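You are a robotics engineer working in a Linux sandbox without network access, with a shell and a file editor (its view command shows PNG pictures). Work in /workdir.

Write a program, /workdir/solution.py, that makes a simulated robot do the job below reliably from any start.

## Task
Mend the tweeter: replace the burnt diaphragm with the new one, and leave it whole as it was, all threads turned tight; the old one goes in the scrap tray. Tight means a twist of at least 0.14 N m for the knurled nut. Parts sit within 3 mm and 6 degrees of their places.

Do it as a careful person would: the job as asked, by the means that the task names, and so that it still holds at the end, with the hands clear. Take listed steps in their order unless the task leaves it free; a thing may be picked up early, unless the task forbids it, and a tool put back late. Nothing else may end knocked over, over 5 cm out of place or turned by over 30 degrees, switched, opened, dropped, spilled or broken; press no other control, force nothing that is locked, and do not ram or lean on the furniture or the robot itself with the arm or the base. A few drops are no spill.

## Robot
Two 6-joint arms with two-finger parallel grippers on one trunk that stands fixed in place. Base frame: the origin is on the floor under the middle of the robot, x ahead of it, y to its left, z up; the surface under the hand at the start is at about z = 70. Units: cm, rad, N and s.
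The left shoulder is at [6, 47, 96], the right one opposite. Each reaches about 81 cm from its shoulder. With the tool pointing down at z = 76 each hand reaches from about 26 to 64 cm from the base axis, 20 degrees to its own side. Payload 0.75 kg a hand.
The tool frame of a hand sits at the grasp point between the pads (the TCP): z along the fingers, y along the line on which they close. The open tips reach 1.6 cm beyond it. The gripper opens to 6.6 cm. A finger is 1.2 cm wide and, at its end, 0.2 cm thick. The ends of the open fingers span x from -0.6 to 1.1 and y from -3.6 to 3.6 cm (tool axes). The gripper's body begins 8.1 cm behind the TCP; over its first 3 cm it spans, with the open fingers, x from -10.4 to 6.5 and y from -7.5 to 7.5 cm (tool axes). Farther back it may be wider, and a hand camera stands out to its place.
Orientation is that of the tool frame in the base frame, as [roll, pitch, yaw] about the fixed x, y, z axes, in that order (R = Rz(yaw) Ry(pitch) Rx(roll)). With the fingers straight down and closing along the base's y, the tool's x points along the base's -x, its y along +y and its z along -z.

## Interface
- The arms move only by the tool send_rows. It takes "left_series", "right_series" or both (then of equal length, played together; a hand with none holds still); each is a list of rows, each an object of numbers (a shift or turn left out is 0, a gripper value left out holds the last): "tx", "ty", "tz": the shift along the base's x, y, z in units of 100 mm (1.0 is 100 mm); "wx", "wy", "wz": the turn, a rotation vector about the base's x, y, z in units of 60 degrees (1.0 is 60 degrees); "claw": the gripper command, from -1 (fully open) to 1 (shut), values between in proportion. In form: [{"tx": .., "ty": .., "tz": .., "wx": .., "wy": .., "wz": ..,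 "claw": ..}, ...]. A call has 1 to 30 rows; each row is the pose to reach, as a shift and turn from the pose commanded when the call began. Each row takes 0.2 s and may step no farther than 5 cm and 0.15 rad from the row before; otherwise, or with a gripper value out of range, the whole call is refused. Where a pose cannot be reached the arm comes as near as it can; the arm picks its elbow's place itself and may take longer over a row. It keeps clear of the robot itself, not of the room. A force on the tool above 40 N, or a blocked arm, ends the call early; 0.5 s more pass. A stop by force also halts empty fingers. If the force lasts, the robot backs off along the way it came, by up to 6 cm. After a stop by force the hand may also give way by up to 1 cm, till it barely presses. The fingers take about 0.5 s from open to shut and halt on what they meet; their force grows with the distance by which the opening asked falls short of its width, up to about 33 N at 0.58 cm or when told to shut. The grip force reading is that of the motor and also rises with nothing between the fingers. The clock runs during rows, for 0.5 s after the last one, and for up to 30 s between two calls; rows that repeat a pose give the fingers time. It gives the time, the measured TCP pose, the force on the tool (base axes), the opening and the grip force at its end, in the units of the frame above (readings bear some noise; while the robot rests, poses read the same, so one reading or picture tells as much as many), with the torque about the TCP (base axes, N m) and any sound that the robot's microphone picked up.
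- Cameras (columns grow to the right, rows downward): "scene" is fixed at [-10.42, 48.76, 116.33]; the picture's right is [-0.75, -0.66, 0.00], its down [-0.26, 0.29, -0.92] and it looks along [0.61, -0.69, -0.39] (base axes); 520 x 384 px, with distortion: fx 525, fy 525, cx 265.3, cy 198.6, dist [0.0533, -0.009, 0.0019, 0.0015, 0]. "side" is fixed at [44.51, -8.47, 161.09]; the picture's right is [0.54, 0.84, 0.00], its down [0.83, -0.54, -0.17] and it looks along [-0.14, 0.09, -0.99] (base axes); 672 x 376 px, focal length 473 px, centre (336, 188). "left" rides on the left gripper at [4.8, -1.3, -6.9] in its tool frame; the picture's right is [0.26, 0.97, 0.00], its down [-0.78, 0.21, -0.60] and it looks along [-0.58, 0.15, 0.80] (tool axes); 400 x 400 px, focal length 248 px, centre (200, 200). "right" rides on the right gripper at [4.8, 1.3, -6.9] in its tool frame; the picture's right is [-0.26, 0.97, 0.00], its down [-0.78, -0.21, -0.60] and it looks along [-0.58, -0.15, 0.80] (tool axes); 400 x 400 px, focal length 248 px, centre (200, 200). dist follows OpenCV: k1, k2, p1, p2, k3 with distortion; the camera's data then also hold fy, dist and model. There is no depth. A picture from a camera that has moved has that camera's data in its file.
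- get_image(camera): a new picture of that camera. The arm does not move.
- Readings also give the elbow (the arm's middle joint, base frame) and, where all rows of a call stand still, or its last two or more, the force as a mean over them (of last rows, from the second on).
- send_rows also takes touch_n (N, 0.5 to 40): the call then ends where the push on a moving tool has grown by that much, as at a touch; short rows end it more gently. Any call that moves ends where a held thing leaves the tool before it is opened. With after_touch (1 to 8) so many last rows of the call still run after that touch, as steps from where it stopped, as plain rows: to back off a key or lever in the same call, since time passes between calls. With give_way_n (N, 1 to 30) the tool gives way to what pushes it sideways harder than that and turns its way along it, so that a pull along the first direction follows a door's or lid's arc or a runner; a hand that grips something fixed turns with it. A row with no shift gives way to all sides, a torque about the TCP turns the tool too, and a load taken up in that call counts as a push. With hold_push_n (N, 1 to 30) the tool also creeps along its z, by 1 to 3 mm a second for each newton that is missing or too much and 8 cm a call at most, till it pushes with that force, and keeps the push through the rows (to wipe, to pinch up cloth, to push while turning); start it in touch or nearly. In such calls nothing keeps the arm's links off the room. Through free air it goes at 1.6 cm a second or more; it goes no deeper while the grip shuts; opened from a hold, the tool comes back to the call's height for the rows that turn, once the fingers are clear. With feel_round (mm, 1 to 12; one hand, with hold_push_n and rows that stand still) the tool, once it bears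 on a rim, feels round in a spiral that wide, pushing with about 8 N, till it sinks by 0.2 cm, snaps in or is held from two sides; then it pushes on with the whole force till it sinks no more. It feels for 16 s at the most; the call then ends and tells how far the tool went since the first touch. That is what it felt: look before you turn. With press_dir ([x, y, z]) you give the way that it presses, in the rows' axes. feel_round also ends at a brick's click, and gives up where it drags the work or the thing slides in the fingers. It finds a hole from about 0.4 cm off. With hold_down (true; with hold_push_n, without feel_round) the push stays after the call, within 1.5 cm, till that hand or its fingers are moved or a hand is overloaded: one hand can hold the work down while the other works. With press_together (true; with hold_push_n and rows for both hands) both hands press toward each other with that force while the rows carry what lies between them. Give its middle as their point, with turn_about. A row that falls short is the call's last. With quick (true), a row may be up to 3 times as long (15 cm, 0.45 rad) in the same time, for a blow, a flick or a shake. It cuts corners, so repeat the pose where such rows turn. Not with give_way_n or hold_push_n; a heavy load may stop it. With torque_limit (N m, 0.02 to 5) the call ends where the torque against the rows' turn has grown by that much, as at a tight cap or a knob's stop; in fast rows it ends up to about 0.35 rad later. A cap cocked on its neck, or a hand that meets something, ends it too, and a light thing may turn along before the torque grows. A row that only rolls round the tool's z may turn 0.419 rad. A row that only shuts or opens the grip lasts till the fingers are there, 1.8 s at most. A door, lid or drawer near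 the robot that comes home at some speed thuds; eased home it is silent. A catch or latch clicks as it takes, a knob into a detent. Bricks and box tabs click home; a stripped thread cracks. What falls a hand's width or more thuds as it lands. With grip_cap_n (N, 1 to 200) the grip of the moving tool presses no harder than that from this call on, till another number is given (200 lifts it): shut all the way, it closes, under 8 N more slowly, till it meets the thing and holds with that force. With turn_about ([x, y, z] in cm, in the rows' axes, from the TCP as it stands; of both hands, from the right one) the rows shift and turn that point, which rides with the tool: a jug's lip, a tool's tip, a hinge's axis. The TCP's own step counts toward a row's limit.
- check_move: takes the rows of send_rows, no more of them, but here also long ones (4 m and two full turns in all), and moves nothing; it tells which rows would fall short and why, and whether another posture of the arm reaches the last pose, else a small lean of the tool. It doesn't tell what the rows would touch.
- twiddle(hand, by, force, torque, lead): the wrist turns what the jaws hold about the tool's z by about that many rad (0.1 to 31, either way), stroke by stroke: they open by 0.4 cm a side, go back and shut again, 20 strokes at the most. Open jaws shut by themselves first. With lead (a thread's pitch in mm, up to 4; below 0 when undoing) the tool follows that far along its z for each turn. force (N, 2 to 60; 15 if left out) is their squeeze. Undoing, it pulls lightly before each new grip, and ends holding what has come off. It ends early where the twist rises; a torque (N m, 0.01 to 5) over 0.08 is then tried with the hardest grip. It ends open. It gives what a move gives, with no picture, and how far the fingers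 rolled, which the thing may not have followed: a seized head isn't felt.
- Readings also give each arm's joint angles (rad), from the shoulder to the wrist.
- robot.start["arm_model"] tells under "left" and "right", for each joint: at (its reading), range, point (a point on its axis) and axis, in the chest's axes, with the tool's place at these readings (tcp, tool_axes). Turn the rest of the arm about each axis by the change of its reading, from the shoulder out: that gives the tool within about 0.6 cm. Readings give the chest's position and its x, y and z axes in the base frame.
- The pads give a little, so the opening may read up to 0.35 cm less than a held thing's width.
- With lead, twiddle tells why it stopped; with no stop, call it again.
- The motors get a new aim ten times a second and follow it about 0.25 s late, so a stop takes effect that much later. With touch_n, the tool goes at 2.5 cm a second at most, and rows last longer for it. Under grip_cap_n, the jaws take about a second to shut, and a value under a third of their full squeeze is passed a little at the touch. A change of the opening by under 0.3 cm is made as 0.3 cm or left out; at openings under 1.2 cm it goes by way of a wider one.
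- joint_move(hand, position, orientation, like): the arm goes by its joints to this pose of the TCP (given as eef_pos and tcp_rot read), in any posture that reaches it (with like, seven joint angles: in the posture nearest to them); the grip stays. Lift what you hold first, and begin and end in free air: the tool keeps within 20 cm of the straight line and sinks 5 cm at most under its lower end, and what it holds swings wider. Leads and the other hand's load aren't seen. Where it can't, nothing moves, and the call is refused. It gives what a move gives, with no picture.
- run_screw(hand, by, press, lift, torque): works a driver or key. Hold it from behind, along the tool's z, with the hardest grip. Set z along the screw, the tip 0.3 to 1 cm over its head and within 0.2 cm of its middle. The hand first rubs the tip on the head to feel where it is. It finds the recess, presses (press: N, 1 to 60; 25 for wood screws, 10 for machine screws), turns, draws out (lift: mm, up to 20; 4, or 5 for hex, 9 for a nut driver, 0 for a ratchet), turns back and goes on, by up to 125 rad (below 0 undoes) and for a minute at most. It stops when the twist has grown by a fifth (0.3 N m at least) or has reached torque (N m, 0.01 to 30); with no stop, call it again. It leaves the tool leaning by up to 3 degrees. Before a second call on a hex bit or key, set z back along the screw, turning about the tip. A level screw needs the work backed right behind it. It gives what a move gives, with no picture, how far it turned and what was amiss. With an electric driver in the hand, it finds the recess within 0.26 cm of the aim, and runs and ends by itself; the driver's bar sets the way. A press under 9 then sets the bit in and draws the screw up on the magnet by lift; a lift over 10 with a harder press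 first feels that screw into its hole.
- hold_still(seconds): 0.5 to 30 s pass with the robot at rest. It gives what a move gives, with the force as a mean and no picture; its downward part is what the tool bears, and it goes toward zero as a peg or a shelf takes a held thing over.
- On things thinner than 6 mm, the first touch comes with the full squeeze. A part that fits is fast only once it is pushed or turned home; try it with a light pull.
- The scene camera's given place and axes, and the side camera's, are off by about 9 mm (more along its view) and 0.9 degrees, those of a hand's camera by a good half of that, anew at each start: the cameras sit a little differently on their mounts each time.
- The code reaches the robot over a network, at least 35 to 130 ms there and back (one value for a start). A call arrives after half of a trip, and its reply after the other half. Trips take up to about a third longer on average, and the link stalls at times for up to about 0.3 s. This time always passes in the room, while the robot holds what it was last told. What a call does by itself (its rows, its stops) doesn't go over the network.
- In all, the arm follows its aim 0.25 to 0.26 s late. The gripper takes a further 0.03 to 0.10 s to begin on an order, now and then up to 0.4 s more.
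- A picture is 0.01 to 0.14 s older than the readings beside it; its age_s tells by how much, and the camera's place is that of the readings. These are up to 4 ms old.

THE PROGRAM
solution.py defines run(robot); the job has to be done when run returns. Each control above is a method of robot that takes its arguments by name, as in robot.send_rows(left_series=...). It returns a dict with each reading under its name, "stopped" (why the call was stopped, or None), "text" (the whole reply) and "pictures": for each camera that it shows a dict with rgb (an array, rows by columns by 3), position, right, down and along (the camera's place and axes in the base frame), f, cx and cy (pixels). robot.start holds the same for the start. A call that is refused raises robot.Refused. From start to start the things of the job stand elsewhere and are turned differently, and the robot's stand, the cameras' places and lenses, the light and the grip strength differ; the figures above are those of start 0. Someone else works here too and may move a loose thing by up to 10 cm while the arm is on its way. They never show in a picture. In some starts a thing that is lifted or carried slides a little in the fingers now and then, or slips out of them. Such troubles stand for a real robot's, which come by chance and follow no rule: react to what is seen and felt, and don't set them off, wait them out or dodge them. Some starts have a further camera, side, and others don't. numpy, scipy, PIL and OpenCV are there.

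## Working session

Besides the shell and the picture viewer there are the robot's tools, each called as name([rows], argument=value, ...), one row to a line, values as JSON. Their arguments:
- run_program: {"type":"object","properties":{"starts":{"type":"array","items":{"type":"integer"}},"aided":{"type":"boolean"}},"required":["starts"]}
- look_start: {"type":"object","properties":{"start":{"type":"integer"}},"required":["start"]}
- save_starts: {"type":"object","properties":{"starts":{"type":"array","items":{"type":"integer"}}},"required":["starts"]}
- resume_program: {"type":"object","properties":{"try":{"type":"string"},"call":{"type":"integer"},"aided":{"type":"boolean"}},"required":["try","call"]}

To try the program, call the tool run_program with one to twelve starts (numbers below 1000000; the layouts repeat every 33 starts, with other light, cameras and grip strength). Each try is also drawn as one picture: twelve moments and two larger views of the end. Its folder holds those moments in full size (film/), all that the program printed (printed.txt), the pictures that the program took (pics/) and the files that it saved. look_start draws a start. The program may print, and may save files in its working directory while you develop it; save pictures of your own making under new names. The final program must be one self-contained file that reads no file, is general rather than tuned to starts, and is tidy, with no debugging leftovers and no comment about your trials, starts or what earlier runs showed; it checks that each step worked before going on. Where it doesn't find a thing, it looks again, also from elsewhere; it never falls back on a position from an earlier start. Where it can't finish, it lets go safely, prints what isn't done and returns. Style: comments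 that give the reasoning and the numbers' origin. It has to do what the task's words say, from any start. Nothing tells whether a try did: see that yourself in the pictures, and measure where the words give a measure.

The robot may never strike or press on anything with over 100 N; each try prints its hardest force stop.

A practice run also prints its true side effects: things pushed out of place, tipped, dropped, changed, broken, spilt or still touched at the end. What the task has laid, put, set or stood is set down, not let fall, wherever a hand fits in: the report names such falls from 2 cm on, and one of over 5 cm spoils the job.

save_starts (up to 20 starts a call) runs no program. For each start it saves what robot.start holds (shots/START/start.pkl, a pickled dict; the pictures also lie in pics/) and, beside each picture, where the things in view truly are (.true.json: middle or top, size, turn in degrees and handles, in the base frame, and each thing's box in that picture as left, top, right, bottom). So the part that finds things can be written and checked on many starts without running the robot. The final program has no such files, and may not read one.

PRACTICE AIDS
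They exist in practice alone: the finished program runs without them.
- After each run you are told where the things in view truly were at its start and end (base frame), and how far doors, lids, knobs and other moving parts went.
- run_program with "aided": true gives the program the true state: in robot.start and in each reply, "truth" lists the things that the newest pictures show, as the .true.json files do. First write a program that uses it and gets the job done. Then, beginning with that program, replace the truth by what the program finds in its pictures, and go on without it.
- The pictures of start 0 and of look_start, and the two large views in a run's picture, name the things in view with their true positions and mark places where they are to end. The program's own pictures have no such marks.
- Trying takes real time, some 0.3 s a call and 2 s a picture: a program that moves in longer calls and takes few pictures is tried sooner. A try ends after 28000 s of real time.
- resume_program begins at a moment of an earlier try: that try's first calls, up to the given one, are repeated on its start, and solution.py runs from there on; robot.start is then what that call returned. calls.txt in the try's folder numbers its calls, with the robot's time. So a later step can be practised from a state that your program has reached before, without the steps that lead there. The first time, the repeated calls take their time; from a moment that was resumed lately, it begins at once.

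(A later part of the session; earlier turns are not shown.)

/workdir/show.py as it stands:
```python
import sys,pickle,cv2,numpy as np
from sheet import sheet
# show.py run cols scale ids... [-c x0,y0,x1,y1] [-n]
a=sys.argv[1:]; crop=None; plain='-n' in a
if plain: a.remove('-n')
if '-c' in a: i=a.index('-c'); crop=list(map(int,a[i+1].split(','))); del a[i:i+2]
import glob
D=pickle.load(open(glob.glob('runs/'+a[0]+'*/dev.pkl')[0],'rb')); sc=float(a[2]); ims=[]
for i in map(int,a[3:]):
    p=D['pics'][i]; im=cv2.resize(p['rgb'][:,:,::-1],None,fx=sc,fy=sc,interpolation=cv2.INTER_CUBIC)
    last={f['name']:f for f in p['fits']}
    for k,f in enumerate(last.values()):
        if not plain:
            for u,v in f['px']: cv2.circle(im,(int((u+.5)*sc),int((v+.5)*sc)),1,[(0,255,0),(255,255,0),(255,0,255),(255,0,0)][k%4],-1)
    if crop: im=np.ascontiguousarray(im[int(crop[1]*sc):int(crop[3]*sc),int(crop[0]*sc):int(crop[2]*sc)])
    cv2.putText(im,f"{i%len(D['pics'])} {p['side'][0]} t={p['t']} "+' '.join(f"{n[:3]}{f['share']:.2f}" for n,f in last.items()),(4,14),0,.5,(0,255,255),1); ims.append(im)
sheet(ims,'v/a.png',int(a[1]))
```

run_program(starts=[45,41,52,36,61,40,48,57], aided=true)

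```text
start 45: the program ran to its end; ended at 1069 s after 627 calls; force stops 0; side effects: none; picture: runs/039_start45/film.png
truly, at the start (base frame, cm): new diaphragm middle [41.0, -12.6, 72.0], turned -47.0 degrees; black back cover middle [43.5, -2.0, 76.0], turned -90.0 degrees; knurled nut middle [43.5, 1.0, 77.5], turned -90.0 degrees; knurled nut middle [43.5, -5.0, 77.5], turned -90.0 degrees; burnt diaphragm middle [43.5, -2.0, 75.2], turned -90.0 degrees; scrap top [44.5, 13.0, 71.6], turned -90.0 degrees; scrap tray middle [44.5, 13.0, 72.6], turned -90.0 degrees; driver magnet middle [43.5, -2.0, 74.6], turned -90.0 degrees; tweeter leaflet middle [61.0, -2.0, 84.5], turned -90.0 degrees; small yellow t-shirt middle [41.2, -42.1, 72.6], its own corners (two of the hem, then the upper outer ends) [[43.0, -42.9, 70.1], [39.6, -37.1, 70.1], [37.4, -33.4, 70.5], [47.8, -49.4, 70.1]], the middle of its top edge [41.1, -30.6, 70.1], 24% lying open; service board middle [51.0, -2.0, 71.0], turned -90.0 degrees
truly, at the end (base frame, cm): new diaphragm middle [43.6, -2.0, 75.2], turned 89.0 degrees; black back cover middle [43.6, -2.0, 76.0], turned -91.0 degrees; knurled nut middle [43.6, 1.0, 77.5], turned -147.0 degrees; knurled nut middle [43.5, -5.0, 77.5], turned 62.0 degrees; burnt diaphragm middle [44.9, 12.8, 72.4], turned 90.0 degrees; scrap top [44.6, 13.0, 71.6], turned -90.0 degrees; small yellow t-shirt middle [41.2, -42.1, 72.6], its own corners (two of the hem, then the upper outer ends) [[43.0, -42.9, 70.1], [39.6, -37.1, 70.1], [37.4, -33.4, 70.5], [47.8, -49.4, 70.1]], the middle of its top edge [41.1, -30.6, 70.1], 24% lying open; scrap tray middle [44.6, 13.0, 72.6], turned -90.0 degrees; driver magnet middle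 [43.5, -2.0, 74.6], turned -91.0 degrees; service board middle [51.0, -2.0, 71.0], turned -90.0 degrees
mode nut
Looking again: the right nut has slipped out of the fingers.
found right askew [-5.8 -4.3  0.7] t180 err 0.1 t180
Looking again: the right nut has slipped out of the fingers.
found right askew [-6.5 -6.9  0.8] t180 err 0.1 t180
Looking again: the right nut lay askew and has been laid down anew.
found right askew [-9.4 20.1  1.2] t89 err 0.2 t90
Looking again: the right nut lay askew and has been laid down anew.
found right aside [-6.8  7.4  0.5] t0 err 0.2 t0
fault: calibration at 2
fault: binds cover
Looking again: the cover doesn't lift.
Looking again: the scrap tray is not where it was.
The tweeter is mended, its nuts are tight and the burnt diaphragm is in the scrap tray.
end 1069.4 r0.30 l0.25 r0.29 l0.29

start 41: the program ran to its end; ended at 1017 s after 629 calls; force stops 0; side effects: none; picture: runs/039_start41/film.png
truly, at the start (base frame, cm): new diaphragm middle [40.2, -20.5, 72.0], turned -112.0 degrees; black back cover middle [43.5, -2.0, 76.0], turned -90.0 degrees; knurled nut middle [43.5, 1.0, 77.5], turned -90.0 degrees; knurled nut middle [43.5, -5.0, 77.5], turned -90.0 degrees; burnt diaphragm middle [43.5, -2.0, 75.2], turned -90.0 degrees; scrap top [44.5, 13.0, 71.6], turned -90.0 degrees; scrap tray middle [44.5, 13.0, 72.6], turned -90.0 degrees; driver magnet middle [43.5, -2.0, 74.6], turned -90.0 degrees; tweeter leaflet middle [61.0, -2.0, 84.5], turned -90.0 degrees; service board middle [51.0, -2.0, 71.0], turned -90.0 degrees; small yellow t-shirt middle [41.2, -42.1, 72.6], its own corners (two of the hem, then the upper outer ends) [[43.0, -42.9, 70.1], [39.6, -37.1, 70.1], [37.4, -33.4, 70.5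], [47.8, -49.4, 70.1]], the middle of its top edge [41.1, -30.6, 70.1], 24% lying open
truly, at the end (base frame, cm): new diaphragm middle [43.6, -1.9, 75.2], turned 89.0 degrees; black back cover middle [43.6, -2.0, 76.0], turned -91.0 degrees; knurled nut middle [43.6, 1.0, 77.5], turned -168.0 degrees; knurled nut middle [43.4, -5.0, 77.5], turned 172.0 degrees; burnt diaphragm middle [44.8, 12.8, 72.4], turned -180.0 degrees; scrap top [44.5, 13.0, 71.6], turned -90.0 degrees; small yellow t-shirt middle [41.2, -42.1, 72.6], its own corners (two of the hem, then the upper outer ends) [[43.0, -42.9, 70.1], [39.6, -37.1, 70.1], [37.4, -33.4, 70.5], [47.8, -49.4, 70.1]], the middle of its top edge [41.1, -30.6, 70.1], 24% lying open; scrap tray middle [44.5, 13.0, 72.6], turned -90.0 degrees; driver magnet middle [43.5, -2.0, 74.6], turned -91.0 degrees; service board middle [51.0, -2.0, 71.0], turned -90.0 degrees
mode flat
fault: binds left nut
Looking again: the burnt diaphragm has slipped out of the fingers.
found burnt askew [-7.3  1.   1.5] t6 err 0.1 t9
Looking again: the burnt diaphragm lay askew and has been laid down anew.
found burnt aside [-10.1   2.3   0.9] t0 err 0.2 t0
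Looking again: the new diaphragm has slipped out of the fingers.
found new d aside [ -3.1 -17.3   1. ] t0 err 0.2 t0
The tweeter is mended, its nuts are tight and the burnt diaphragm is in the scrap tray.
end 1016.6 r0.32 l0.29 r0.30 l0.32

start 52: the program ran to its end; ended at 1285 s after 767 calls; force stops 0; side effects: none; picture: runs/039_start52/film.png
truly, at the start (base frame, cm): new diaphragm middle [41.6, -15.8, 72.0], turned -89.0 degrees; black back cover middle [43.5, 3.0, 76.0], turned -90.0 degrees; knurled nut middle [43.5, 6.0, 77.5], turned -90.0 degrees; knurled nut middle [43.5, 0.0, 77.5], turned -90.0 degrees; burnt diaphragm middle [43.5, 3.0, 75.2], turned -90.0 degrees; scrap top [44.5, 18.0, 71.6], turned -90.0 degrees; scrap tray middle [44.5, 18.0, 72.6], turned -90.0 degrees; small yellow t-shirt middle [41.2, -37.1, 72.6], its own corners (two of the hem, then the upper outer ends) [[43.0, -37.9, 70.1], [39.6, -32.1, 70.1], [37.4, -28.4, 70.5], [47.8, -44.4, 70.1]], the middle of its top edge [41.1, -25.6, 70.1], 24% lying open; driver magnet middle [43.5, 3.0, 74.6], turned -90.0 degrees; tweeter leaflet middle [61.0, 3.0, 84.5], turned -90.0 degrees; service board middle [51.0, 3.0, 71.0], turned -90.0 degrees; paint brush middle [66.0, -33.0, 70.8], turned 5.0 degrees
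truly, at the end (base frame, cm): new diaphragm middle [43.6, 3.0, 75.2], turned -92.0 degrees; black back cover middle [43.6, 2.9, 76.0], turned -90.0 degrees; knurled nut middle [43.6, 6.0, 77.5], turned -76.0 degrees; knurled nut middle [43.5, 0.0, 77.5], turned -125.0 degrees; burnt diaphragm middle [43.3, 14.8, 72.4], turned 0.0 degrees; scrap top [43.1, 14.9, 71.6], turned -90.0 degrees; small yellow t-shirt middle [41.2, -37.1, 72.6], its own corners (two of the hem, then the upper outer ends) [[43.0, -37.9, 70.1], [39.6, -32.1, 70.1], [37.4, -28.4, 70.5], [47.8, -44.4, 70.1]], the middle of its top edge [41.1, -25.6, 70.1], 24% lying open; scrap tray middle [43.1, 14.9, 72.6], turned -90.0 degrees; driver magnet middle [43.5, 3.0, 74.6], turned -91.0 degrees; service board middle [51.0, 3.0, 71.0], turned -90.0 degrees; tweeter leaflet middle [61.0, 3.0, 84.5], turned -90.0 degrees
mode flat
fault: binds left nut
Looking again: the left nut doesn't lift.
Looking again: the burnt diaphragm has slipped out of the fingers.
found burnt askew [ 0.9 14.   1.4] t7 err 0.2 t0
Looking again: the burnt diaphragm lay askew and has been laid down anew.
found burnt aside [-9.2 -7.7  0.9] t0 err 0.1 t0
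Looking again: the scrap tray is not where it was.
Looking again: the new diaphragm has slipped out of the fingers.
found new d askew [-3.1 -1.1  4.2] t3 err 0.3 t0
Looking again: the new diaphragm lay askew and has been laid down anew.
found new d aside [ -7.4 -10.    0.9] t0 err 0.2 t0
Looking again: the cover lay askew and has been laid down anew.
found cover aside [-9.2 -3.8  0.8] t0 err 0.1 t0
The tweeter is mended, its nuts are tight and the burnt diaphragm is in the scrap tray.
end 1284.5 r0.33 l0.30 r0.29 l0.33

start 36: the program ran to its end; ended at 307 s after 143 calls; force stops 0; side effects: none; picture: runs/039_start36/film.png
truly, at the start (base frame, cm): new diaphragm middle [41.7, -1.8, 72.0], turned -152.0 degrees; black back cover middle [43.5, 8.0, 76.0], turned -90.0 degrees; knurled nut middle [43.5, 11.0, 77.5], turned -90.0 degrees; knurled nut middle [43.5, 5.0, 77.5], turned -90.0 degrees; burnt diaphragm middle [43.5, 8.0, 75.2], turned -90.0 degrees; scrap top [44.5, 23.0, 71.6], turned -90.0 degrees; scrap tray middle [44.5, 23.0, 72.6], turned -90.0 degrees; tweeter leaflet middle [61.0, 8.0, 84.5], turned -90.0 degrees; driver magnet middle [43.5, 8.0, 74.6], turned -90.0 degrees; service board middle [51.0, 8.0, 71.0], turned -90.0 degrees
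truly, at the end (base frame, cm): new diaphragm middle [41.7, -1.8, 72.0], turned -152.0 degrees; black back cover middle [38.1, 11.1, 73.4], turned -106.0 degrees; knurled nut middle [34.1, 27.3, 71.9], turned -129.0 degrees; knurled nut middle [33.9, 19.6, 71.9], turned -112.0 degrees; burnt diaphragm middle [43.6, 7.9, 75.2], turned -90.0 degrees; scrap top [44.5, 23.0, 71.6], turned -90.0 degrees; small yellow t-shirt middle [41.2, -32.1, 72.6], its own corners (two of the hem, then the upper outer ends) [[43.0, -32.9, 70.1], [39.6, -27.0, 70.1], [37.4, -23.4, 70.5], [47.8, -39.4, 70.1]], the middle of its top edge [41.1, -20.6, 70.1], 24% lying open; scrap tray middle [44.5, 23.0, 72.6], turned -90.0 degrees; driver magnet middle [43.6, 7.9, 74.6], turned -90.0 degrees; service board middle [51.0, 8.0, 71.0], turned -90.0 degrees; tweeter leaflet middle [61.0, 8.0, 84.5], turned -90.0 degrees
mode flat
Looking again: the cover has slipped out of the fingers.
found cover askew [-5.4  3.2  2.1] t43 err 0.1 t43
Stopped: no hand can take the cover as it lies. Not done: take off the cover, scrap the burnt diaphragm, fit the new diaphragm, fit the cover, run down the right nut, run down the left nut, tighten the nuts, check the scrap tray.
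end 306.9

start 61: the program ran to its end; ended at 1188 s after 734 calls; force stops 0; side effects: none; picture: runs/039_start61/film.png
truly, at the start (base frame, cm): new diaphragm middle [39.6, -7.8, 72.0], turned 7.0 degrees; black back cover middle [43.5, 3.0, 76.0], turned -90.0 degrees; knurled nut middle [43.5, 6.0, 77.5], turned -90.0 degrees; knurled nut middle [43.5, 0.0, 77.5], turned -90.0 degrees; burnt diaphragm middle [43.5, 3.0, 75.2], turned -90.0 degrees; scrap top [44.5, 18.0, 71.6], turned -90.0 degrees; scrap tray middle [44.5, 18.0, 72.6], turned -90.0 degrees; driver magnet middle [43.5, 3.0, 74.6], turned -90.0 degrees; tweeter leaflet middle [61.0, 3.0, 84.5], turned -90.0 degrees; service board middle [51.0, 3.0, 71.0], turned -90.0 degrees
truly, at the end (base frame, cm): new diaphragm middle [43.6, 3.0, 75.2], turned -91.0 degrees; black back cover middle [43.6, 3.0, 76.0], turned -91.0 degrees; knurled nut middle [43.6, 6.0, 77.5], turned 16.0 degrees; knurled nut middle [43.5, 0.0, 77.5], turned -33.0 degrees; burnt diaphragm middle [44.5, 18.1, 72.4], turned 90.0 degrees; scrap top [44.5, 18.1, 71.6], turned -90.0 degrees; small yellow t-shirt middle [41.2, -37.1, 72.6], its own corners (two of the hem, then the upper outer ends) [[43.0, -37.9, 70.1], [39.6, -32.0, 70.1], [37.4, -28.4, 70.5], [47.8, -44.4, 70.1]], the middle of its top edge [41.1, -25.6, 70.1], 24% lying open; scrap tray middle [44.5, 18.1, 72.6], turned -90.0 degrees; driver magnet middle [43.5, 3.0, 74.6], turned -91.0 degrees; service board middle [51.0, 3.0, 71.0], turned -90.0 degrees; tweeter leaflet middle [61.0, 3.0, 84.5], turned -90.0 degrees
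mode nut
Looking again: the right nut has slipped out of the fingers.
found right askew [  5.1 -14.5   0.8] t180 err 0.1 t180
Looking again: the right nut lay askew and has been laid down anew.
found right aside [-10.  -18.3   0.7] t0 err 0.1 t0
Looking again: the left nut has slipped out of the fingers.
found left  askew [0.4 7.1 1.1] t55 err 0.0 t52
Looking again: the left nut has been drawn into the open.
found left  aside [-0.3  7.3  0.5] t0 err 0.2 t0
fault: calibration at 4
fault: binds new diaphragm
Looking again: the new diaphragm doesn't lift.
Looking again: the right nut is not where it was.
found right aside [ -2.5 -17.5   0.7] t0 err 0.1 t0
The tweeter is mended, its nuts are tight and the burnt diaphragm is in the scrap tray.
end 1188.3 r0.29 l0.29 r0.29 l0.30

start 40: the program ran to its end; ended at 910 s after 532 calls; force stops 0; side effects: none; picture: runs/039_start40/film.png
truly, at the start (base frame, cm): new diaphragm middle [29.9, -11.5, 72.0], turned -20.0 degrees; black back cover middle [33.5, -2.0, 76.0], turned -90.0 degrees; knurled nut middle [33.5, 1.0, 77.5], turned -90.0 degrees; knurled nut middle [33.5, -5.0, 77.5], turned -90.0 degrees; burnt diaphragm middle [33.5, -2.0, 75.2], turned -90.0 degrees; scrap top [34.5, 13.0, 71.6], turned -90.0 degrees; scrap tray middle [34.5, 13.0, 72.6], turned -90.0 degrees; tweeter leaflet middle [51.0, -2.0, 84.5], turned -90.0 degrees; driver magnet middle [33.5, -2.0, 74.6], turned -90.0 degrees; service board middle [41.0, -2.0, 71.0], turned -90.0 degrees; small yellow t-shirt middle [31.2, -42.1, 72.6], its own corners (two of the hem, then the upper outer ends) [[33.0, -42.9, 70.1], [29.6, -37.0, 70.1], [27.4, -33.4, 70.5], [37.8, -49.4, 70.1]], the middle of its top edge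 [31.1, -30.6, 70.1], 24% lying open
truly, at the end (base frame, cm): new diaphragm middle [33.6, -1.9, 75.2], turned 89.0 degrees; black back cover middle [33.5, -1.9, 76.0], turned -91.0 degrees; knurled nut middle [33.6, 1.0, 77.5], turned -60.0 degrees; knurled nut middle [33.5, -5.0, 77.5], turned 171.0 degrees; burnt diaphragm middle [34.5, 13.0, 72.4], turned -90.0 degrees; scrap top [34.5, 13.0, 71.6], turned -90.0 degrees; small yellow t-shirt middle [31.2, -42.1, 72.6], its own corners (two of the hem, then the upper outer ends) [[33.0, -42.9, 70.1], [29.6, -37.0, 70.1], [27.4, -33.4, 70.5], [37.8, -49.4, 70.1]], the middle of its top edge [31.1, -30.6, 70.1], 24% lying open; scrap tray middle [34.5, 13.0, 72.6], turned -90.0 degrees; driver magnet middle [33.5, -2.0, 74.6], turned -91.0 degrees; paint brush middle [56.0, -38.0, 70.8], turned 5.0 degrees; tweeter leaflet middle [51.0, -2.0, 84.5], turned -90.0 degrees; service board middle [41.0, -2.0, 71.0], turned -90.0 degrees
mode flat
fault: binds left nut
Looking again: the left nut doesn't lift.
Looking again: the left nut is not between the fingers.
Looking again: the left nut is not between the fingers.
Looking again: the burnt diaphragm has slipped out of the fingers.
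found burnt on the studs [-0.1  0.   4.2] t0 err 0.2 t0
Looking again: the cover has slipped out of the fingers.
found cover aside [ -4.5 -16.3   0.8] t0 err 0.2 t0
The tweeter is mended, its nuts are tight and the burnt diaphragm is in the scrap tray.
end 909.5 r0.24 l0.32 r0.29 l0.30

start 48: the program ran to its end; ended at 933 s after 606 calls; force stops 0; side effects: none; picture: runs/039_start48/film.png
truly, at the start (base frame, cm): new diaphragm middle [33.9, -8.9, 72.0], turned -56.0 degrees; black back cover middle [38.5, 3.0, 76.0], turned -90.0 degrees; knurled nut middle [38.5, 6.0, 77.5], turned -90.0 degrees; knurled nut middle [38.5, 0.0, 77.5], turned -90.0 degrees; burnt diaphragm middle [38.5, 3.0, 75.2], turned -90.0 degrees; scrap top [39.5, 18.0, 71.6], turned -90.0 degrees; scrap tray middle [39.5, 18.0, 72.6], turned -90.0 degrees; tweeter leaflet middle [56.0, 3.0, 84.5], turned -90.0 degrees; driver magnet middle [38.5, 3.0, 74.6], turned -90.0 degrees; service board middle [46.0, 3.0, 71.0], turned -90.0 degrees; small yellow t-shirt middle [36.2, -37.1, 72.6], its own corners (two of the hem, then the upper outer ends) [[38.0, -37.9, 70.1], [34.6, -32.0, 70.1], [32.4, -28.4, 70.5], [42.8, -44.4, 70.1]], the middle of its top edge [36.1, -25.6, 70.1], 24% lying open; paint brush middle [61.0, -33.0, 70.8], turned 5.0 degrees
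truly, at the end (base frame, cm): new diaphragm middle [38.5, 3.0, 75.2], turned 89.0 degrees; black back cover middle [38.6, 2.9, 76.0], turned -91.0 degrees; knurled nut middle [38.6, 5.9, 77.5], turned 167.0 degrees; knurled nut middle [38.5, -0.1, 77.5], turned 172.0 degrees; burnt diaphragm middle [39.7, 17.8, 72.4], turned 0.0 degrees; scrap top [39.5, 17.9, 71.6], turned -90.0 degrees; small yellow t-shirt middle [36.2, -37.1, 72.6], its own corners (two of the hem, then the upper outer ends) [[38.0, -37.9, 70.1], [34.6, -32.0, 70.1], [32.4, -28.4, 70.5], [42.8, -44.4, 70.1]], the middle of its top edge [36.1, -25.6, 70.1], 24% lying open; scrap tray middle [39.5, 17.9, 72.6], turned -90.0 degrees; driver magnet middle [38.5, 2.9, 74.6], turned -91.0 degrees; tweeter leaflet middle [56.0, 3.0, 84.5], turned -90.0 degrees; service board middle [46.0, 2.9, 71.0], turned -90.0 degrees; paint brush middle [61.0, -33.0, 70.8], turned 5.0 degrees
mode flat
fault: binds left nut
fault: calibration at 3
Looking again: the burnt diaphragm has slipped out of the fingers.
found burnt askew [0.4 6.9 3.9] t6 err 0.1 t4
Looking again: the burnt diaphragm lay askew and has been laid down anew.
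found burnt aside [-10.   -0.9   0.9] t0 err 0.1 t0
Looking again: the new diaphragm has slipped out of the fingers.
found new d aside [ -4.6 -12.3   1. ] t0 err 0.2 t0
The tweeter is mended, its nuts are tight and the burnt diaphragm is in the scrap tray.
end 933.0 r0.28 l0.27 r0.32 l0.32

start 57: the program ran to its end; ended at 1180 s after 698 calls; force stops 0; side effects: none; picture: runs/039_start57/film.png
truly, at the start (base frame, cm): new diaphragm middle [40.5, -19.9, 72.0], turned 158.0 degrees; black back cover middle [38.5, -2.0, 76.0], turned -90.0 degrees; knurled nut middle [38.5, 1.0, 77.5], turned -90.0 degrees; knurled nut middle [38.5, -5.0, 77.5], turned -90.0 degrees; burnt diaphragm middle [38.5, -2.0, 75.2], turned -90.0 degrees; scrap top [39.5, 13.0, 71.6], turned -90.0 degrees; scrap tray middle [39.5, 13.0, 72.6], turned -90.0 degrees; driver magnet middle [38.5, -2.0, 74.6], turned -90.0 degrees; tweeter leaflet middle [56.0, -2.0, 84.5], turned -90.0 degrees; service board middle [46.0, -2.0, 71.0], turned -90.0 degrees; small yellow t-shirt middle [36.2, -42.1, 72.6], its own corners (two of the hem, then the upper outer ends) [[38.0, -42.9, 70.1], [34.6, -37.1, 70.1], [32.4, -33.4, 70.5], [42.8, -49.4, 70.1]], the middle of its top edge [36.1, -30.6, 70.1], 24% lying open
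truly, at the end (base frame, cm): new diaphragm middle [38.6, -2.0, 75.2], turned 89.0 degrees; black back cover middle [38.5, -2.0, 76.0], turned -91.0 degrees; knurled nut middle [38.6, 1.0, 77.5], turned -29.0 degrees; knurled nut middle [38.5, -5.0, 77.5], turned 70.0 degrees; burnt diaphragm middle [39.6, 13.0, 72.4], turned 90.0 degrees; scrap top [39.6, 13.0, 71.6], turned -90.0 degrees; small yellow t-shirt middle [36.2, -42.1, 72.6], its own corners (two of the hem, then the upper outer ends) [[38.0, -42.9, 70.1], [34.6, -37.1, 70.1], [32.4, -33.4, 70.5], [42.8, -49.4, 70.1]], the middle of its top edge [36.1, -30.6, 70.1], 24% lying open; scrap tray middle [39.6, 13.0, 72.6], turned -90.0 degrees; driver magnet middle [38.5, -2.0, 74.6], turned -91.0 degrees; tweeter leaflet middle [56.0, -2.0, 84.5], turned -90.0 degrees; paint brush middle [61.0, -38.0, 70.8], turned 5.0 degrees; service board middle [46.0, -2.0, 71.0], turned -90.0 degrees
truly, parts that move: fourth rim clip of the small front guard turns from 0 (shut) to 70 (open) degrees: 70 at the start, 70 to 70 on the way, 70 at the end
mode nut
fault: binds right nut
Looking again: the right nut doesn't lift.
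Looking again: the left nut has slipped out of the fingers.
found left  askew [-1.6  5.1  1.7] t0 err 0.3 t0
Looking again: the left nut lay askew and has been laid down anew.
found left  aside [-9.4 -0.5  0.8] t0 err 0.1 t0
fault: calibration at 3
Looking again: the right nut has slipped out of the fingers.
found right askew [ 1.1 -8.4  0.8] t180 err 0.1 t180
Looking again: the right nut lay askew and has been laid down anew.
found right askew [ -2.5 -21.6   1.2] t87 err 0.3 t90
Looking again: the right nut lay askew and has been laid down anew.
found right aside [-8.6 -5.3  0.9] t0 err 0.2 t0
The tweeter is mended, its nuts are tight and the burnt diaphragm is in the scrap tray.
end 1179.5 r0.22 r0.21 r0.23 l0.26 r0.27 l0.28
```

```bash
cd /workdir && export OMP_NUM_THREADS=1 OPENBLAS_NUM_THREADS=1 && tail -32 runs/039_start36/log.txt | cut -c1-190; sed -n 190,400p src/e_room.py; python3 show.py 039_start36 3 1.2 -6 -5 -4 -3 -2 -1 -n
```

```text
   #116 t=258.6 push to [ 0.08 -0.23  9.98] tool [ 0.15 -0.3  10.12] w4.7 g32.9 F[-1.1, 0.7, -4.3] M[-0.16, -0.08, 0.0] lag[ -2 -54 -11   2   1  -4]
   #117 t=258.6 pic 25 l magnet 1.00/31 innov mm [-0.  -0.1  0. ] deg [-0.  0.  0.]
   #117 t=258.6 pic 25 cover (in the hand) 0.98/82 [0.16 0.   7.95] y-0.0 t0.1 d[-0.01  0.09  0.11]  true [0.1  0.   7.95] y-0 t0
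 #117 t=258.6 PLAN cover aside: left grasp yaw -90 lean 0 -> [-9.3  6.5  0. ] y-0.0 t0.0 aside
   #119 t=265.6 shut tool [-6.85  4.59 10.03] w0.0 g26.4 F[-1.1, 2.8, -0.5] M[-0.02, 0.05, 0.01] lag[ -1 -24  -9   2   0  -4]
 #119 t=265.6 DROP cover at [-6.82  4.91  7.86]
Looking again: the cover has slipped out of the fingers.
   #121 t=269.0 pic 26 l magnet 0.77/64 innov mm [-0.3  0.4  0.3] deg [-0.  0.  0.]
   #123 t=270.9 pic 27 l magnet 0.85/75 innov mm [-0.2  0.2 -0.2] deg [0. 0. 0.]
   #125 t=274.3 pic 28 l magnet 0.82/76 innov mm [0.4 0.4 0.5] deg [-0. -0.  0.]
 #125 t=274.3 MATCH cover pics [26, 27, 28] at [-5.43  3.19  2.25] t46 sure 0.91 | true [-5.5  3.2  2.2] t43
 #125 t=274.3 MATCH cover pics [26, 27, 28] at [9.59 0.22 7.38] t122 sure 0.36 | true [-5.5  3.2  2.2] t43
 #125 t=274.3 MATCH cover pics [26, 27, 28] at [-5.38  3.11  2.04] t34 sure 0.89 | true [-5.5  3.2  2.2] t43
 #125 t=274.3 MATCH cover pics [26, 27, 28] at [ 9.32 13.43  4.75] t87 sure 0.13 | true [-5.5  3.2  2.2] t43
   #127 t=282.0 pic 29 l magnet 0.77/60 innov mm [ 0.5  0.1 -0.6] deg [-0.1  0.1  0. ]
   #129 t=284.6 pic 30 l magnet not seen [(0.54, 39)]
   #131 t=286.4 pic 31 l magnet not seen [(0.59, 41), (0.56, 41)]
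   #131 t=286.4 pic 31 l magnet not seen [(0.59, 41), (0.56, 41), (0.57, 42), (0.58, 38)]
   #131 t=286.4 pic 31 l magnet not seen [(0.59, 41), (0.56, 41), (0.57, 42), (0.58, 38), (0.41, 58), (0.41, 63)]
   #133 t=290.0 pic 32 l magnet not seen [(0.75, 60), (0.75, 60)]
   #135 t=291.8 pic 33 l magnet 0.79/61 innov mm [-0.3 -0.3 -0.9] deg [ 0.1 -0.1 -0.2]
   #137 t=294.7 pic 34 l magnet not seen [(0.71, 75)]
   #139 t=296.5 pic 35 l magnet not seen [(0.71, 76)]
   #139 t=296.5 pic 35 l magnet not seen [(0.71, 76), (0.74, 76)]
   #139 t=296.5 pic 35 l magnet not seen [(0.71, 76), (0.74, 76), (0.71, 77), (0.72, 76)]
   #141 t=300.7 pic 36 l magnet 0.76/66 innov mm [-0.2 -0.2  1. ] deg [-0.1 -0.   0.1]
 #141 t=300.7 MATCH cover pics [29, 31, 33, 35, 36] at [-5.41  3.24  2.14] t43 sure 0.90 | true [-5.5  3.2  2.2] t43
 #141 t=300.7 EXAMINE cover True askew
found cover askew [-5.4  3.2  2.1] t43 err 0.1 t43
 #141 t=300.7 PICK cover None
Stopped: no hand can take the cover as it lies. Not done: take off the cover, scrap the burnt diaphragm, fit the new diaphragm, fit the cover, run down the right nut, run down the left nut, 
end 306.9
    def hand_gap(self, arm, thing, tools, points, place=ASKEW):
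        """The least distance from points of the hand, at each of these poses, to other things."""
        points = points @ tools[..., :3, :3].swapaxes(-1, -2) + tools[..., None, :3, 3]
        return self.gap(points, arm.origin(), [thing], place != STUDS, place in (IN_TRAY, ASKEW))

    def strain(self, arm, thing, poses, place):
        """A cost for holding a thing at each pose with each of its grasps: infinite where the
        arm can't, else rising as its reach, its wrist's range or the room runs short."""
        tools = np.asarray(poses)[None] @ thing.kind.grasps[:, None]
        slack = arm.slack(tools)
        gap = self.hand_gap(arm, thing, tools, np.r_[finger_points(thing.kind.opening), body_points(2)], place)
        roll = np.abs(arm.roll_for(tools))
        cost = (thing.kind.costs[:, None] + 0.8 * np.maximum(3 - slack, 0) ** 2 + 4 * np.maximum(1.2 - gap, 0) ** 2
                + 0.1 * roll ** 2)
        # A lean of 6 degrees, which the pads and the soft wrist still bear, gains the last 2.3 cm.
        reserve = np.min([slack - LEAST_SLACK + 2.3, gap, 5 * (2.85 - roll)], axis=0)
        # What was just possible before the grip has to stay so after the next picture.
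        return np.where(reserve > (-0.25 if thing.place == HELD else 0), cost, np.inf)

    def free_spots(self, thing, base):
        """Poses on the bare board, and a cost for each: near the tweeter is best, with room
        for fingers round the neighbours."""
        yaws = [0.0] if thing.kind.round else np.arange(12) * np.pi / 6
        poses = np.array([flat(x, y, 0, yaw) for x in np.arange(BOARD_FRONT, LEAFLET_FOOT, 0.8)
                          for y in np.arange(-BOARD_SIDE, BOARD_SIDE, 1.0) for yaw in yaws])
        points = thing.kind.foot @ poses[:, :3, :3].swapaxes(1, 2) + poses[:, None, :3, 3]
        rim = np.minimum(points[..., 0] - BOARD_FRONT, BOARD_SIDE - np.abs(points[..., 1])).min(axis=1)
        gap = self.gap(points, base, [thing])
        cost = (0.1 * np.linalg.norm(poses[:, :2, 3], axis=1)
                + np.maximum(2.5 - gap, 0) ** 2 + np.maximum(1.5 - rim, 0) ** 2)
        # A flat part may stand out over the board's rim by a fifth of its width.
        free = (gap > 0.85) & (rim > (0.3 if thing.kind.round else -1.0))
        for spot in self.taken:
            cost += 10 * np.maximum(10 - np.linalg.norm(poses[:, :2, 3] - spot, axis=1), 0)
        return poses[free], cost[free]

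    def targets(self, thing, place):
        """The poses that a thing may take in the tray or on the studs."""
        if place == IN_TRAY:
            return [self.tray.pose @ flat(0, 0, TRAY_FLOOR, yaw) for yaw in np.arange(4) * np.pi / 2]
        # The cover goes back the way round that it was; the diaphragm's ends are alike.
        turns = 12 if thing.kind.round else 1 if thing is self.cover else 2
        return [thing.seat @ flat(0, 0, 0, yaw) for yaw in np.arange(turns) * 2 * np.pi / turns]

    def plan(self, arms, thing, place):
        """The arm, grasp, target and kind of place for a thing's next move. Where no arm
        reaches both ends well, it is first laid on a spot that both arms reach."""
        def strains(poses, at):
            return np.array([self.strain(arm, thing, poses, at) for arm in arms])

        relay = 3.0
        taking = strains([thing.pose], thing.place)
        for k, arm in enumerate(arms):
            taking[k] += relay * thing.failed.count(arm.side)
        if thing.place == HELD:
            taking[:] = np.inf
            taking[arms.index(thing.arm), thing.grasp] = 0
        final = STUDS if place == ASIDE else place
        targets = self.targets(thing, final)
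        ending = strains(targets, final)
        ways = [] if place == ASIDE else [(taking + ending, targets, final)]
        if place == ASIDE or ways[0][0].min() > relay:
            spots, cost = self.free_spots(thing, arms[0].origin())
            if len(spots):
                there = strains(spots, ASIDE)
                onward = (there + ending.min(axis=2, keepdims=True)).min(axis=(0, 1))
                if place == ASIDE and min(arm.slack(downward(UP * 6, 0)) for arm in arms) < 2:
                    # One arm barely reaches the tweeter: keep the strip that both reach free.
                    shared = np.min([arm.slack(spots @ downward(UP * 2, 0)) for arm in arms], axis=0)
                    cost = cost + 1.5 * np.clip(shared + 4, 0, 4)
                if thing.kind is NUT and self.cover.place == STUDS and place == ASIDE:
                    # The cover needs most room, so it has the first choice.
                    beside = apply(inv(self.plan(arms, self.cover, ASIDE)[2]), spots[:, :3, 3])
                    cost = cost + 3 * np.maximum(3.5 - outside(beside, PART_HALF, PART_CORNER), 0) ** 2
                ways.append((taking + there + onward + cost + relay, spots, ASIDE))
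        total, poses, at = min(ways, key=lambda way: way[0].min(), default=(np.array(np.inf), None, None))
        if not np.isfinite(total.min()):
            raise Trouble(f"no hand can bring the {thing.name} {place}")
        a, g, p = np.unravel_index(total.argmin(), total.shape)
        return arms[a], g, poses[p], at

    def leaning_strain(self, arm, thing, tools, width):
        """Like strain, for a hand that may lean so far that its body comes near things."""
        fingers, body = finger_points(width + PLAY), body_points(7)
        slack, roll = arm.slack(tools), arm.roll_for(tools)
        gap = np.minimum(self.hand_gap(arm, thing, tools, fingers), self.hand_gap(arm, thing, tools, body) - 1.0)
        cost = 0.8 * np.maximum(3 - slack, 0) ** 2 + 4 * np.maximum(1.0 - gap, 0) ** 2 + 0.1 * roll ** 2
        clear = (gap > 0.05) & (lowest(tools, body) > ground(tools[:, :3, 3]) + 0.7)
        # A wrist that is nearly straight can't aim the tool sideways.
        able = (slack > LEAST_SLACK) & (np.abs(roll) < 2.6) & (arm.bend(tools) > 0.45)
        return np.where(clear & able, cost, np.inf)

    def plan_pick(self, arms, thing):
        """The arm, the tool's pose and the width held for a thing that lies askew: as nearly
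        square to it as the hand can lean. None if no hand can take it."""
        grasps, widths, costs = map(np.array, zip(*thing.kind.ways_to_pick()))
        tools = thing.pose @ grasps
        leans, tilts = np.pi - tilt_of(grasps), np.pi - tilt_of(tools)
        # What is left when the hand has leaned the other way counts most. A grasp that has
        # failed would fail again, so each failure shuffles the choice more.
        costs += (40 * np.maximum(leans - MOST_LEAN + 0.15, 0) + 6 * np.minimum(leans, MOST_LEAN) ** 2 + 4 * tilts ** 2
                  + len(thing.failed) * np.random.default_rng(len(thing.failed)).random(len(costs)))
        plans = []
        for width in set(widths):
            tips = np.vstack([finger_corners(width + PLAY, sign)[:3] for sign in (1, -1)])
            above = lowest(tools, tips) > ground(thing.pose[:3, 3]) - 0.05
            fit = (widths == width) & (tilts < MOST_LEAN + 0.03) & above
            ways = [np.array([shifted(tool, rise * way_out(tool)) for tool in tools[fit]]).reshape(-1, 4, 4)
                    for rise in (0, 1.5, 3.0, 4.5)]
            for arm in arms:
                total = costs[fit] + np.max([self.leaning_strain(arm, thing, way, width) for way in ways], axis=0)
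                k = arm.cheapest(ways[0], total)
                if k is not None:
                    plans.append((total[k], arm, ways[0][k], width))
        return min(plans, key=lambda plan: plan[0])[1:] if plans else None

    def plan_righting(self, arm, thing, grip, width):
        """A pose on a free spot, as near to level as may be, for a thing held in this way."""
        kind = thing.kind
        spots, costs = self.free_spots(thing, arm.origin())
        if kind.round:
            spots = (spots[::2, None] @ np.array([flat(0, 0, 0, k * np.pi / 6) for k in range(12)])).reshape(-1, 4, 4)
            costs = np.repeat(costs[::2], 12)
        if thing is self.burnt:
            spots, costs = np.array(list(spots) + self.targets(thing, IN_TRAY)), np.r_[costs, [8.0] * 4]
        spots, costs = spots[np.argsort(costs)[:2500]], np.sort(costs)[:2500]
        axis, needed = np.cross(UP, grip[:3, 2]), np.pi - tilt_of(grip)
        points = np.vstack([apply(grip, kind.hull)] + [finger_corners(width, sign)[:3] for sign in (1, -1)])

        def laying(lean):
            tool = ACROSS @ pose(R=turn(lean * axis / (np.linalg.norm(axis) + 1e-9)))
            return shifted(tool, -np.r_[kind.tipped(tool @ grip), lowest(tool, points)])

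        def strain(tool):
            return self.leaning_strain(arm, thing, spots @ tool, width)

        # From these tilts a nut and a flat part drop level by themselves.
        drops = 0.4 if kind.round else 1.35
        leans = [min(needed, most) for most in (MOST_LEAN, 0.58, 0.5, 0.3)]
        if needed - MOST_LEAN > drops and not kind.round:
            # Held by its upper end it lets the hand lean farther. If that isn't enough, it is
            # laid back upside down, turned so that it can be taken at a better lean.
            leans = [lean for lean in (1.2, 1.13, 1.0, 0.8) if needed - lean < drops] + [needed - np.pi]
        for lean in leans:
            tool = laying(lean)
            total = costs + np.maximum(strain(tool), strain(withdrawn(tool)))
            if needed - lean > drops:
                # It will need another turn, for which the hand leans to the other side.
                total += np.minimum(strain(laying(-MOST_LEAN)), 30)
            k = arm.cheapest(spots @ tool, total)
            if k is not None:
                return spots[k] @ tool @ grip
        raise Trouble(f"there is no room to lay the {thing.name} level")

    def plan_drag(self, arms, thing):
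        """The arm, the pose of its shut fingers on a thing's face (beside a dome) and the shift
        that gives the thing most room."""
        kind, T, base = thing.kind, thing.pose, arms[0].origin()
        foot = apply(T, kind.foot)
        shifts = np.vstack([lifted(circle(length, 16)[0], 0.0) for length in (1.5, 2.5, 4)])
        gaps = np.array([self.gap(foot + share * shifts[:, None], base, [thing]) for share in (0.0, 0.3, 0.6, 1.0)])
        fit = (gaps.min(axis=0) > min(gaps[0, 0], 0.3) - 0.15) & (ground(T[:3, 3] + 1.3 * shifts) >= ground(T[:3, 3]))
        # The hand's body needs some 12 cm between the thing and the robot's platform.
        gain = np.minimum(gaps[-1], 2.2) + 0.3 * np.minimum(T[0, 3] + shifts[:, 0] - base[0] - PLATFORM_END, 12)
        shift = shifts[np.where(fit, gain - 0.1 * np.linalg.norm(shifts, axis=1), -np.inf).argmax()]
        if kind.round:
            points = [np.r_[apply(T, UP * kind.height / 2)[:2], apply(T, kind.hull)[:, 2].max()]]
        elif T[2, 2] < 0:
            points = [T[:3, 3]]
        else:
            points = apply(T, [(0, y, kind.height) for y in ((0,) if kind is COVER else (-2.45, 2.45))])
        tools = np.array([downward(point + UP * TIP, yaw_of(T) + yaw) @ pose((-0.35, 0, 0))
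                          for point in points for yaw in (0, np.pi)])
        for arm in arms if fit.any() and (kind.round or abs(T[2, 2]) > 0.87) else ():
            ways = [np.array([arm.within_reach(shifted(tool, share * shift)) for tool in tools]) for share in (0, 1)]
            k = arm.cheapest(ways[0], sum(self.leaning_strain(arm, thing, way, -PLAY) for way in ways))
            if k is not None and tilt_of(ways[0][k]) > np.pi - 0.4:
                return arm, ways[0][k], shift
        raise Trouble(f"no hand can take the {thing.name} as it lies")
```

View /workdir/v/a.png

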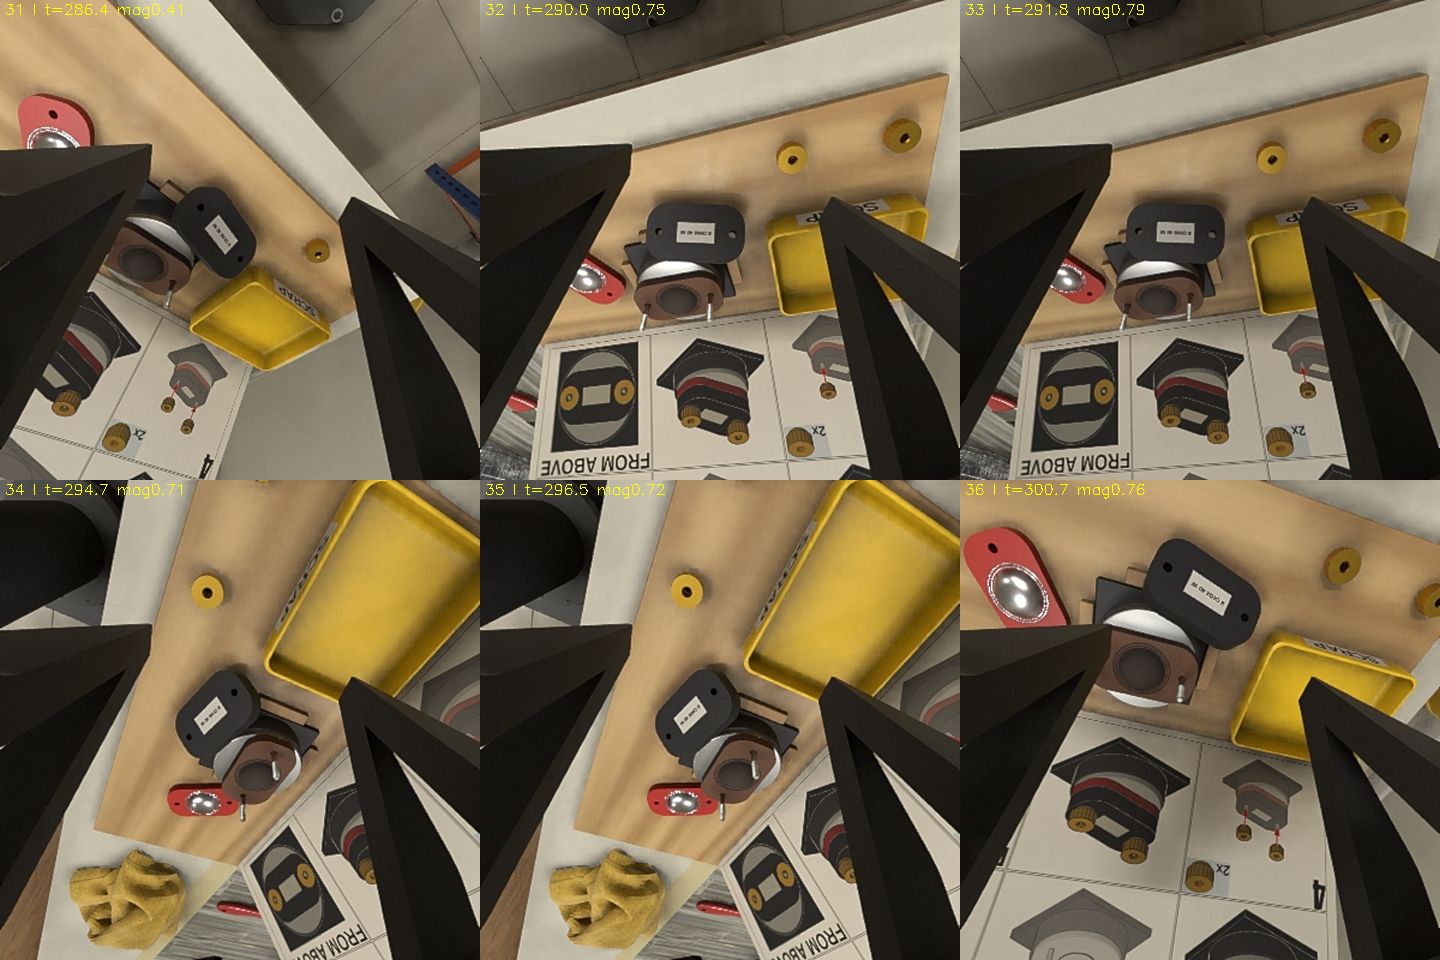

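```bash
cd /workdir && grep -n "def finger_corners" -B6 -A48 src/b_shapes.py; sed -n 1,78p src/e_room.py; grep -n "def downward" -A8 src/a_head.py; grep -n "def ground" -A8 src/*.py
```

```text
158-
159-
160-def tray_edges(eye):
161-    return edges(TRAY_OUTLINE, TRAY_HEIGHT, LESS_YELLOW)
162-
163-
164:def finger_corners(width, sign):
165-    """In the tool's frame: the tip's outer front, inner front and inner back corners, then a
166-    point up the outer front edge and one up the inner back edge."""
167-    corners = np.array([[0.835, 0.225, 1.718], [0.835, -0.006, 1.718], [-0.137, -0.006, 1.718],
168-                        [1.603, 1.791, -2.0], [-1.824, 0.459, -3.0]])
169-    corners[:, 1] = sign * (corners[:, 1] + width / 2)
170-    return corners
171-
172-
173-def finger_edges(width):
174-    """The three straight edges that outline each finger near its tip."""
175-    rows = []
176-    for sign in (1, -1):
177-        corners = finger_corners(width, sign)
178-        middle = corners[[0, 2, 3, 4]].mean(axis=0)
179-        for a, b, count, first, last in ((0, 3, 14, 0.06, 0.9), (1, 2, 6, 0.15, 0.85),
180-                                         (2, 4, 16, 0.05, 0.95)):
181-            along = corners[b] - corners[a]
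182-            for share in np.linspace(first, last, count):
183-                point = corners[a] + share * along
184-                rows.append(np.r_[point, along, point - middle, BRIGHTER])
185-    return np.array(rows)
186-
187-
188-def finger_solids(width):
189-    """Convex pieces that hold the fingers as far up as a hand's camera sees them."""
190-    solids = []
191-    for sign in (1, -1):
192-        corners = finger_corners(width, sign)
193-        upper = np.array([[1.7, 0.4, -2.0], [2.0, 0.6, -4.0], [2.0, 2.7, -4.0],
194-                          [-2.4, 0.6, -4.6], [-2.4, 2.9, -4.6]])
195-        shoulder = np.array([[x, y, z] for x, z in ((2.0, -3.0), (3.0, -4.2), (2.8, -6.0), (0.0, -6.0))
196-                             for y in (0.5, 3.2)])
197-        for extra in (upper, shoulder):
198-            extra[:, 1] = sign * (extra[:, 1] + width / 2)
199-        solids += [np.r_[corners, upper], shoulder]
200-    return solids
201-
202-
203-def finger_points(width):
204-    """Points on the outside of the fingers, in the tool's frame."""
205-    return np.array([(x, side * (width / 2 + 0.3 + 0.45 * up), TIP - up)
206-                     for up in (0, 0.8, 1.6, 3.0, 4.7) for side in (1, -1)
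207-                     for x in (-0.6 - 0.3 * up, 0.25, 1.1 + 0.2 * up)])
208-
209-
210-def body_points(count):
211-    """Points on the camera, on the front of the gripper's body (so many along each side) and
212-    round the wrist."""
# ---------------------------------------------------------------- the things and the room

PLAY = 1.15             # how much wider the fingers open; they come down within 3 mm of their aim
MOST_LEAN = 0.66        # rad; beyond it the hand's body or its camera meets the board
ACROSS = downward((0, 0, 0), np.pi / 2)     # an upright tool that closes across a thing's width


class Kind:
    """The shape of a thing, with its frame in the middle of its foot, and how it is held.
    It is made of upright pieces as skin() takes them; the first gives its outline and height."""

    def __init__(self, edges, hold, *pieces):
        self.half, self.corner, self.height = np.array(pieces[0][0]), pieces[0][1], pieces[0][3]
        self.edges, self.pieces, self.colours = edges, pieces, [piece[4] for piece in pieces]
        self.round = self.half[0] == self.half[1]
        self.solids = [prism(rounded(half, corner, 0.5)[0], bottom, top) for half, corner, bottom, top, _ in pieces]
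        self.hull, self.skin = np.vstack(self.solids), skin(pieces, 0.22 if self.round else 0.5)
        self.top = self.hull[:, 2].max()
        outline = rounded(self.half, self.corner, 0.5)[0]
        self.foot = lifted(np.r_[outline, 0.5 * outline[::3], [(0, 0)]], 0.0)
        self.hold = hold                    # the fingertips' height above its foot
        self.width = 2 * self.half[0]
        self.opening = self.width + PLAY
        self.grasps, self.costs = map(np.array, zip(*self.ways_to_hold()))

    def ways_to_hold(self):
        """Tool poses in its frame, with a cost for each. A flat part is held across its
        width, its middle at the middle of the pads; a lean about the line on which they close
        gains reach and leaves them flat on its sides."""
        tips = UP * self.hold
        if self.round:
            return [(downward(tips + UP * TIP, yaw), 0.0) for yaw in np.arange(12) * np.pi / 6]
        return [(turned(downward(tips + UP * TIP, yaw) @ pose((-0.3, 0, 0)), (lean, 0, 0), tips), 15 * abs(lean))
                for yaw in (np.pi / 2, -np.pi / 2) for lean in (0, 0.08, -0.08, 0.16, -0.16, 0.26, -0.26, 0.36, -0.36)]

    def tipped(self, T):
        """Where its middle comes to lie when it is let go at a pose and tips about its lowest point."""
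        hull = apply(T, self.hull)
        low = hull[hull[:, 2] < hull[:, 2].min() + 0.1].mean(axis=0)
        lever = T[:3, 3] - low
        return low[:2] + lever[:2] * np.linalg.norm(lever) / (np.linalg.norm(lever[:2]) + 0.01)

    def ways_to_pick(self):
        """Tool poses in its frame for when it lies askew, each with the width held and a cost.
        A flat part that stands on edge is taken by its faces, beside the dome."""
        middle, pads = (self.pieces[0][2] + self.height) / 2, pose((-0.35, 0, 0))
        for spin in np.arange(0, 2 * np.pi, np.pi / 12 if self.round else np.pi):
            for lean in np.arange(-3.12 if self.round else -1.56, 3.14, 0.06):
                # To be turned over, a flat part is held by the end that will be on top, and so
                # that the camera's side of the hand, the shorter one, will be below.
                for along in (0,) if self.round else (0, 1.2, -1.2, 2.2, -2.2) if lean < 1.6 else (-2.2,):
                    held = flat(0, 0, middle, spin) @ pose((0, along, 0), turn((lean, 0, 0))) @ ACROSS
                    for depth in (0.55, 0.3, 0.1):
                        yield held @ pose(UP * (depth - TIP)) @ pads, self.width, 0.5 * abs(along) - 4 * depth
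        for point in () if self.round else rounded((1.2, 2.8), 0.6, 0.6)[0]:
            for heading in np.arange(0, 2 * np.pi, np.pi / 12):
                for way in (1, -1):
                    held = flat(*point, middle, heading) @ pose(R=turn((way * np.pi / 2, 0, 0))) @ pose(UP * -TIP)
                    if abs(point[1]) > 2.1 and outside(held[:3, 3], self.half, self.corner) > 0:
                        yield held @ pads, self.height, 0.0


def disc(radius, bottom, top, colour):
    return (radius, radius), radius, bottom, top, colour


DOME = disc(1.9, FLANGE, 0.95, like_grey), disc(1.4, 0.95, 1.4, like_grey), disc(0.7, 1.4, 1.7, like_grey)
NEW = Kind(diaphragm_edges, 0.2, (PART_HALF, PART_CORNER, 0, FLANGE, like_red), *DOME)
BURNT = Kind(diaphragm_edges, 0.2, (PART_HALF, PART_CORNER, 0, FLANGE, like_brown), *DOME)
COVER = Kind(cover_edges, 0.45, (PART_HALF, PART_CORNER, 0, COVER_HEIGHT, like_black),
             (LABEL_HALF, 0.1, COVER_HEIGHT, COVER_HEIGHT + 0.01, like_white))
NUT = Kind(nut_edges, 0.35, disc(NUT_RADIUS, COLLAR_HEIGHT, NUT_HEIGHT, like_brass),
           disc(COLLAR_RADIUS, 0, COLLAR_HEIGHT, like_brass), disc(HOLE_RADIUS, -0.01, NUT_HEIGHT + 0.01, like_hole))
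TRAY = Kind(tray_edges, 0.0, (TRAY_HALF, TRAY_CORNER, 0, TRAY_HEIGHT, like_yellow))

STUDS, ASIDE, IN_TRAY, ASKEW, HELD = "on the studs", "aside", "in the tray", "askew", "in the hand"


57:def downward(p, yaw):
58-    """A tool pose with the fingers straight down; at yaw 0 they close along y."""
59-    return pose(p, turn(UP * yaw) @ np.diag([-1.0, 1.0, -1.0]))
60-
61-
62-def inv(T):
63-    return pose(-T[:3, :3].T @ T[:3, 3], T[:3, :3].T)
64-
65-
src/b_shapes.py:60:def ground(points):
src/b_shapes.py-61-    """The height of the board or the table under points."""
src/b_shapes.py-62-    return np.where((points[..., 0] > BOARD_FRONT) & (np.abs(points[..., 1]) < BOARD_SIDE), 0.0, -BOARD_HEIGHT)
src/b_shapes.py-63-
src/b_shapes.py-64-
src/b_shapes.py-65-def lifted(points, z):
src/b_shapes.py-66-    return np.c_[points, np.broadcast_to(z, len(points))]
src/b_shapes.py-67-
src/b_shapes.py-68-
```

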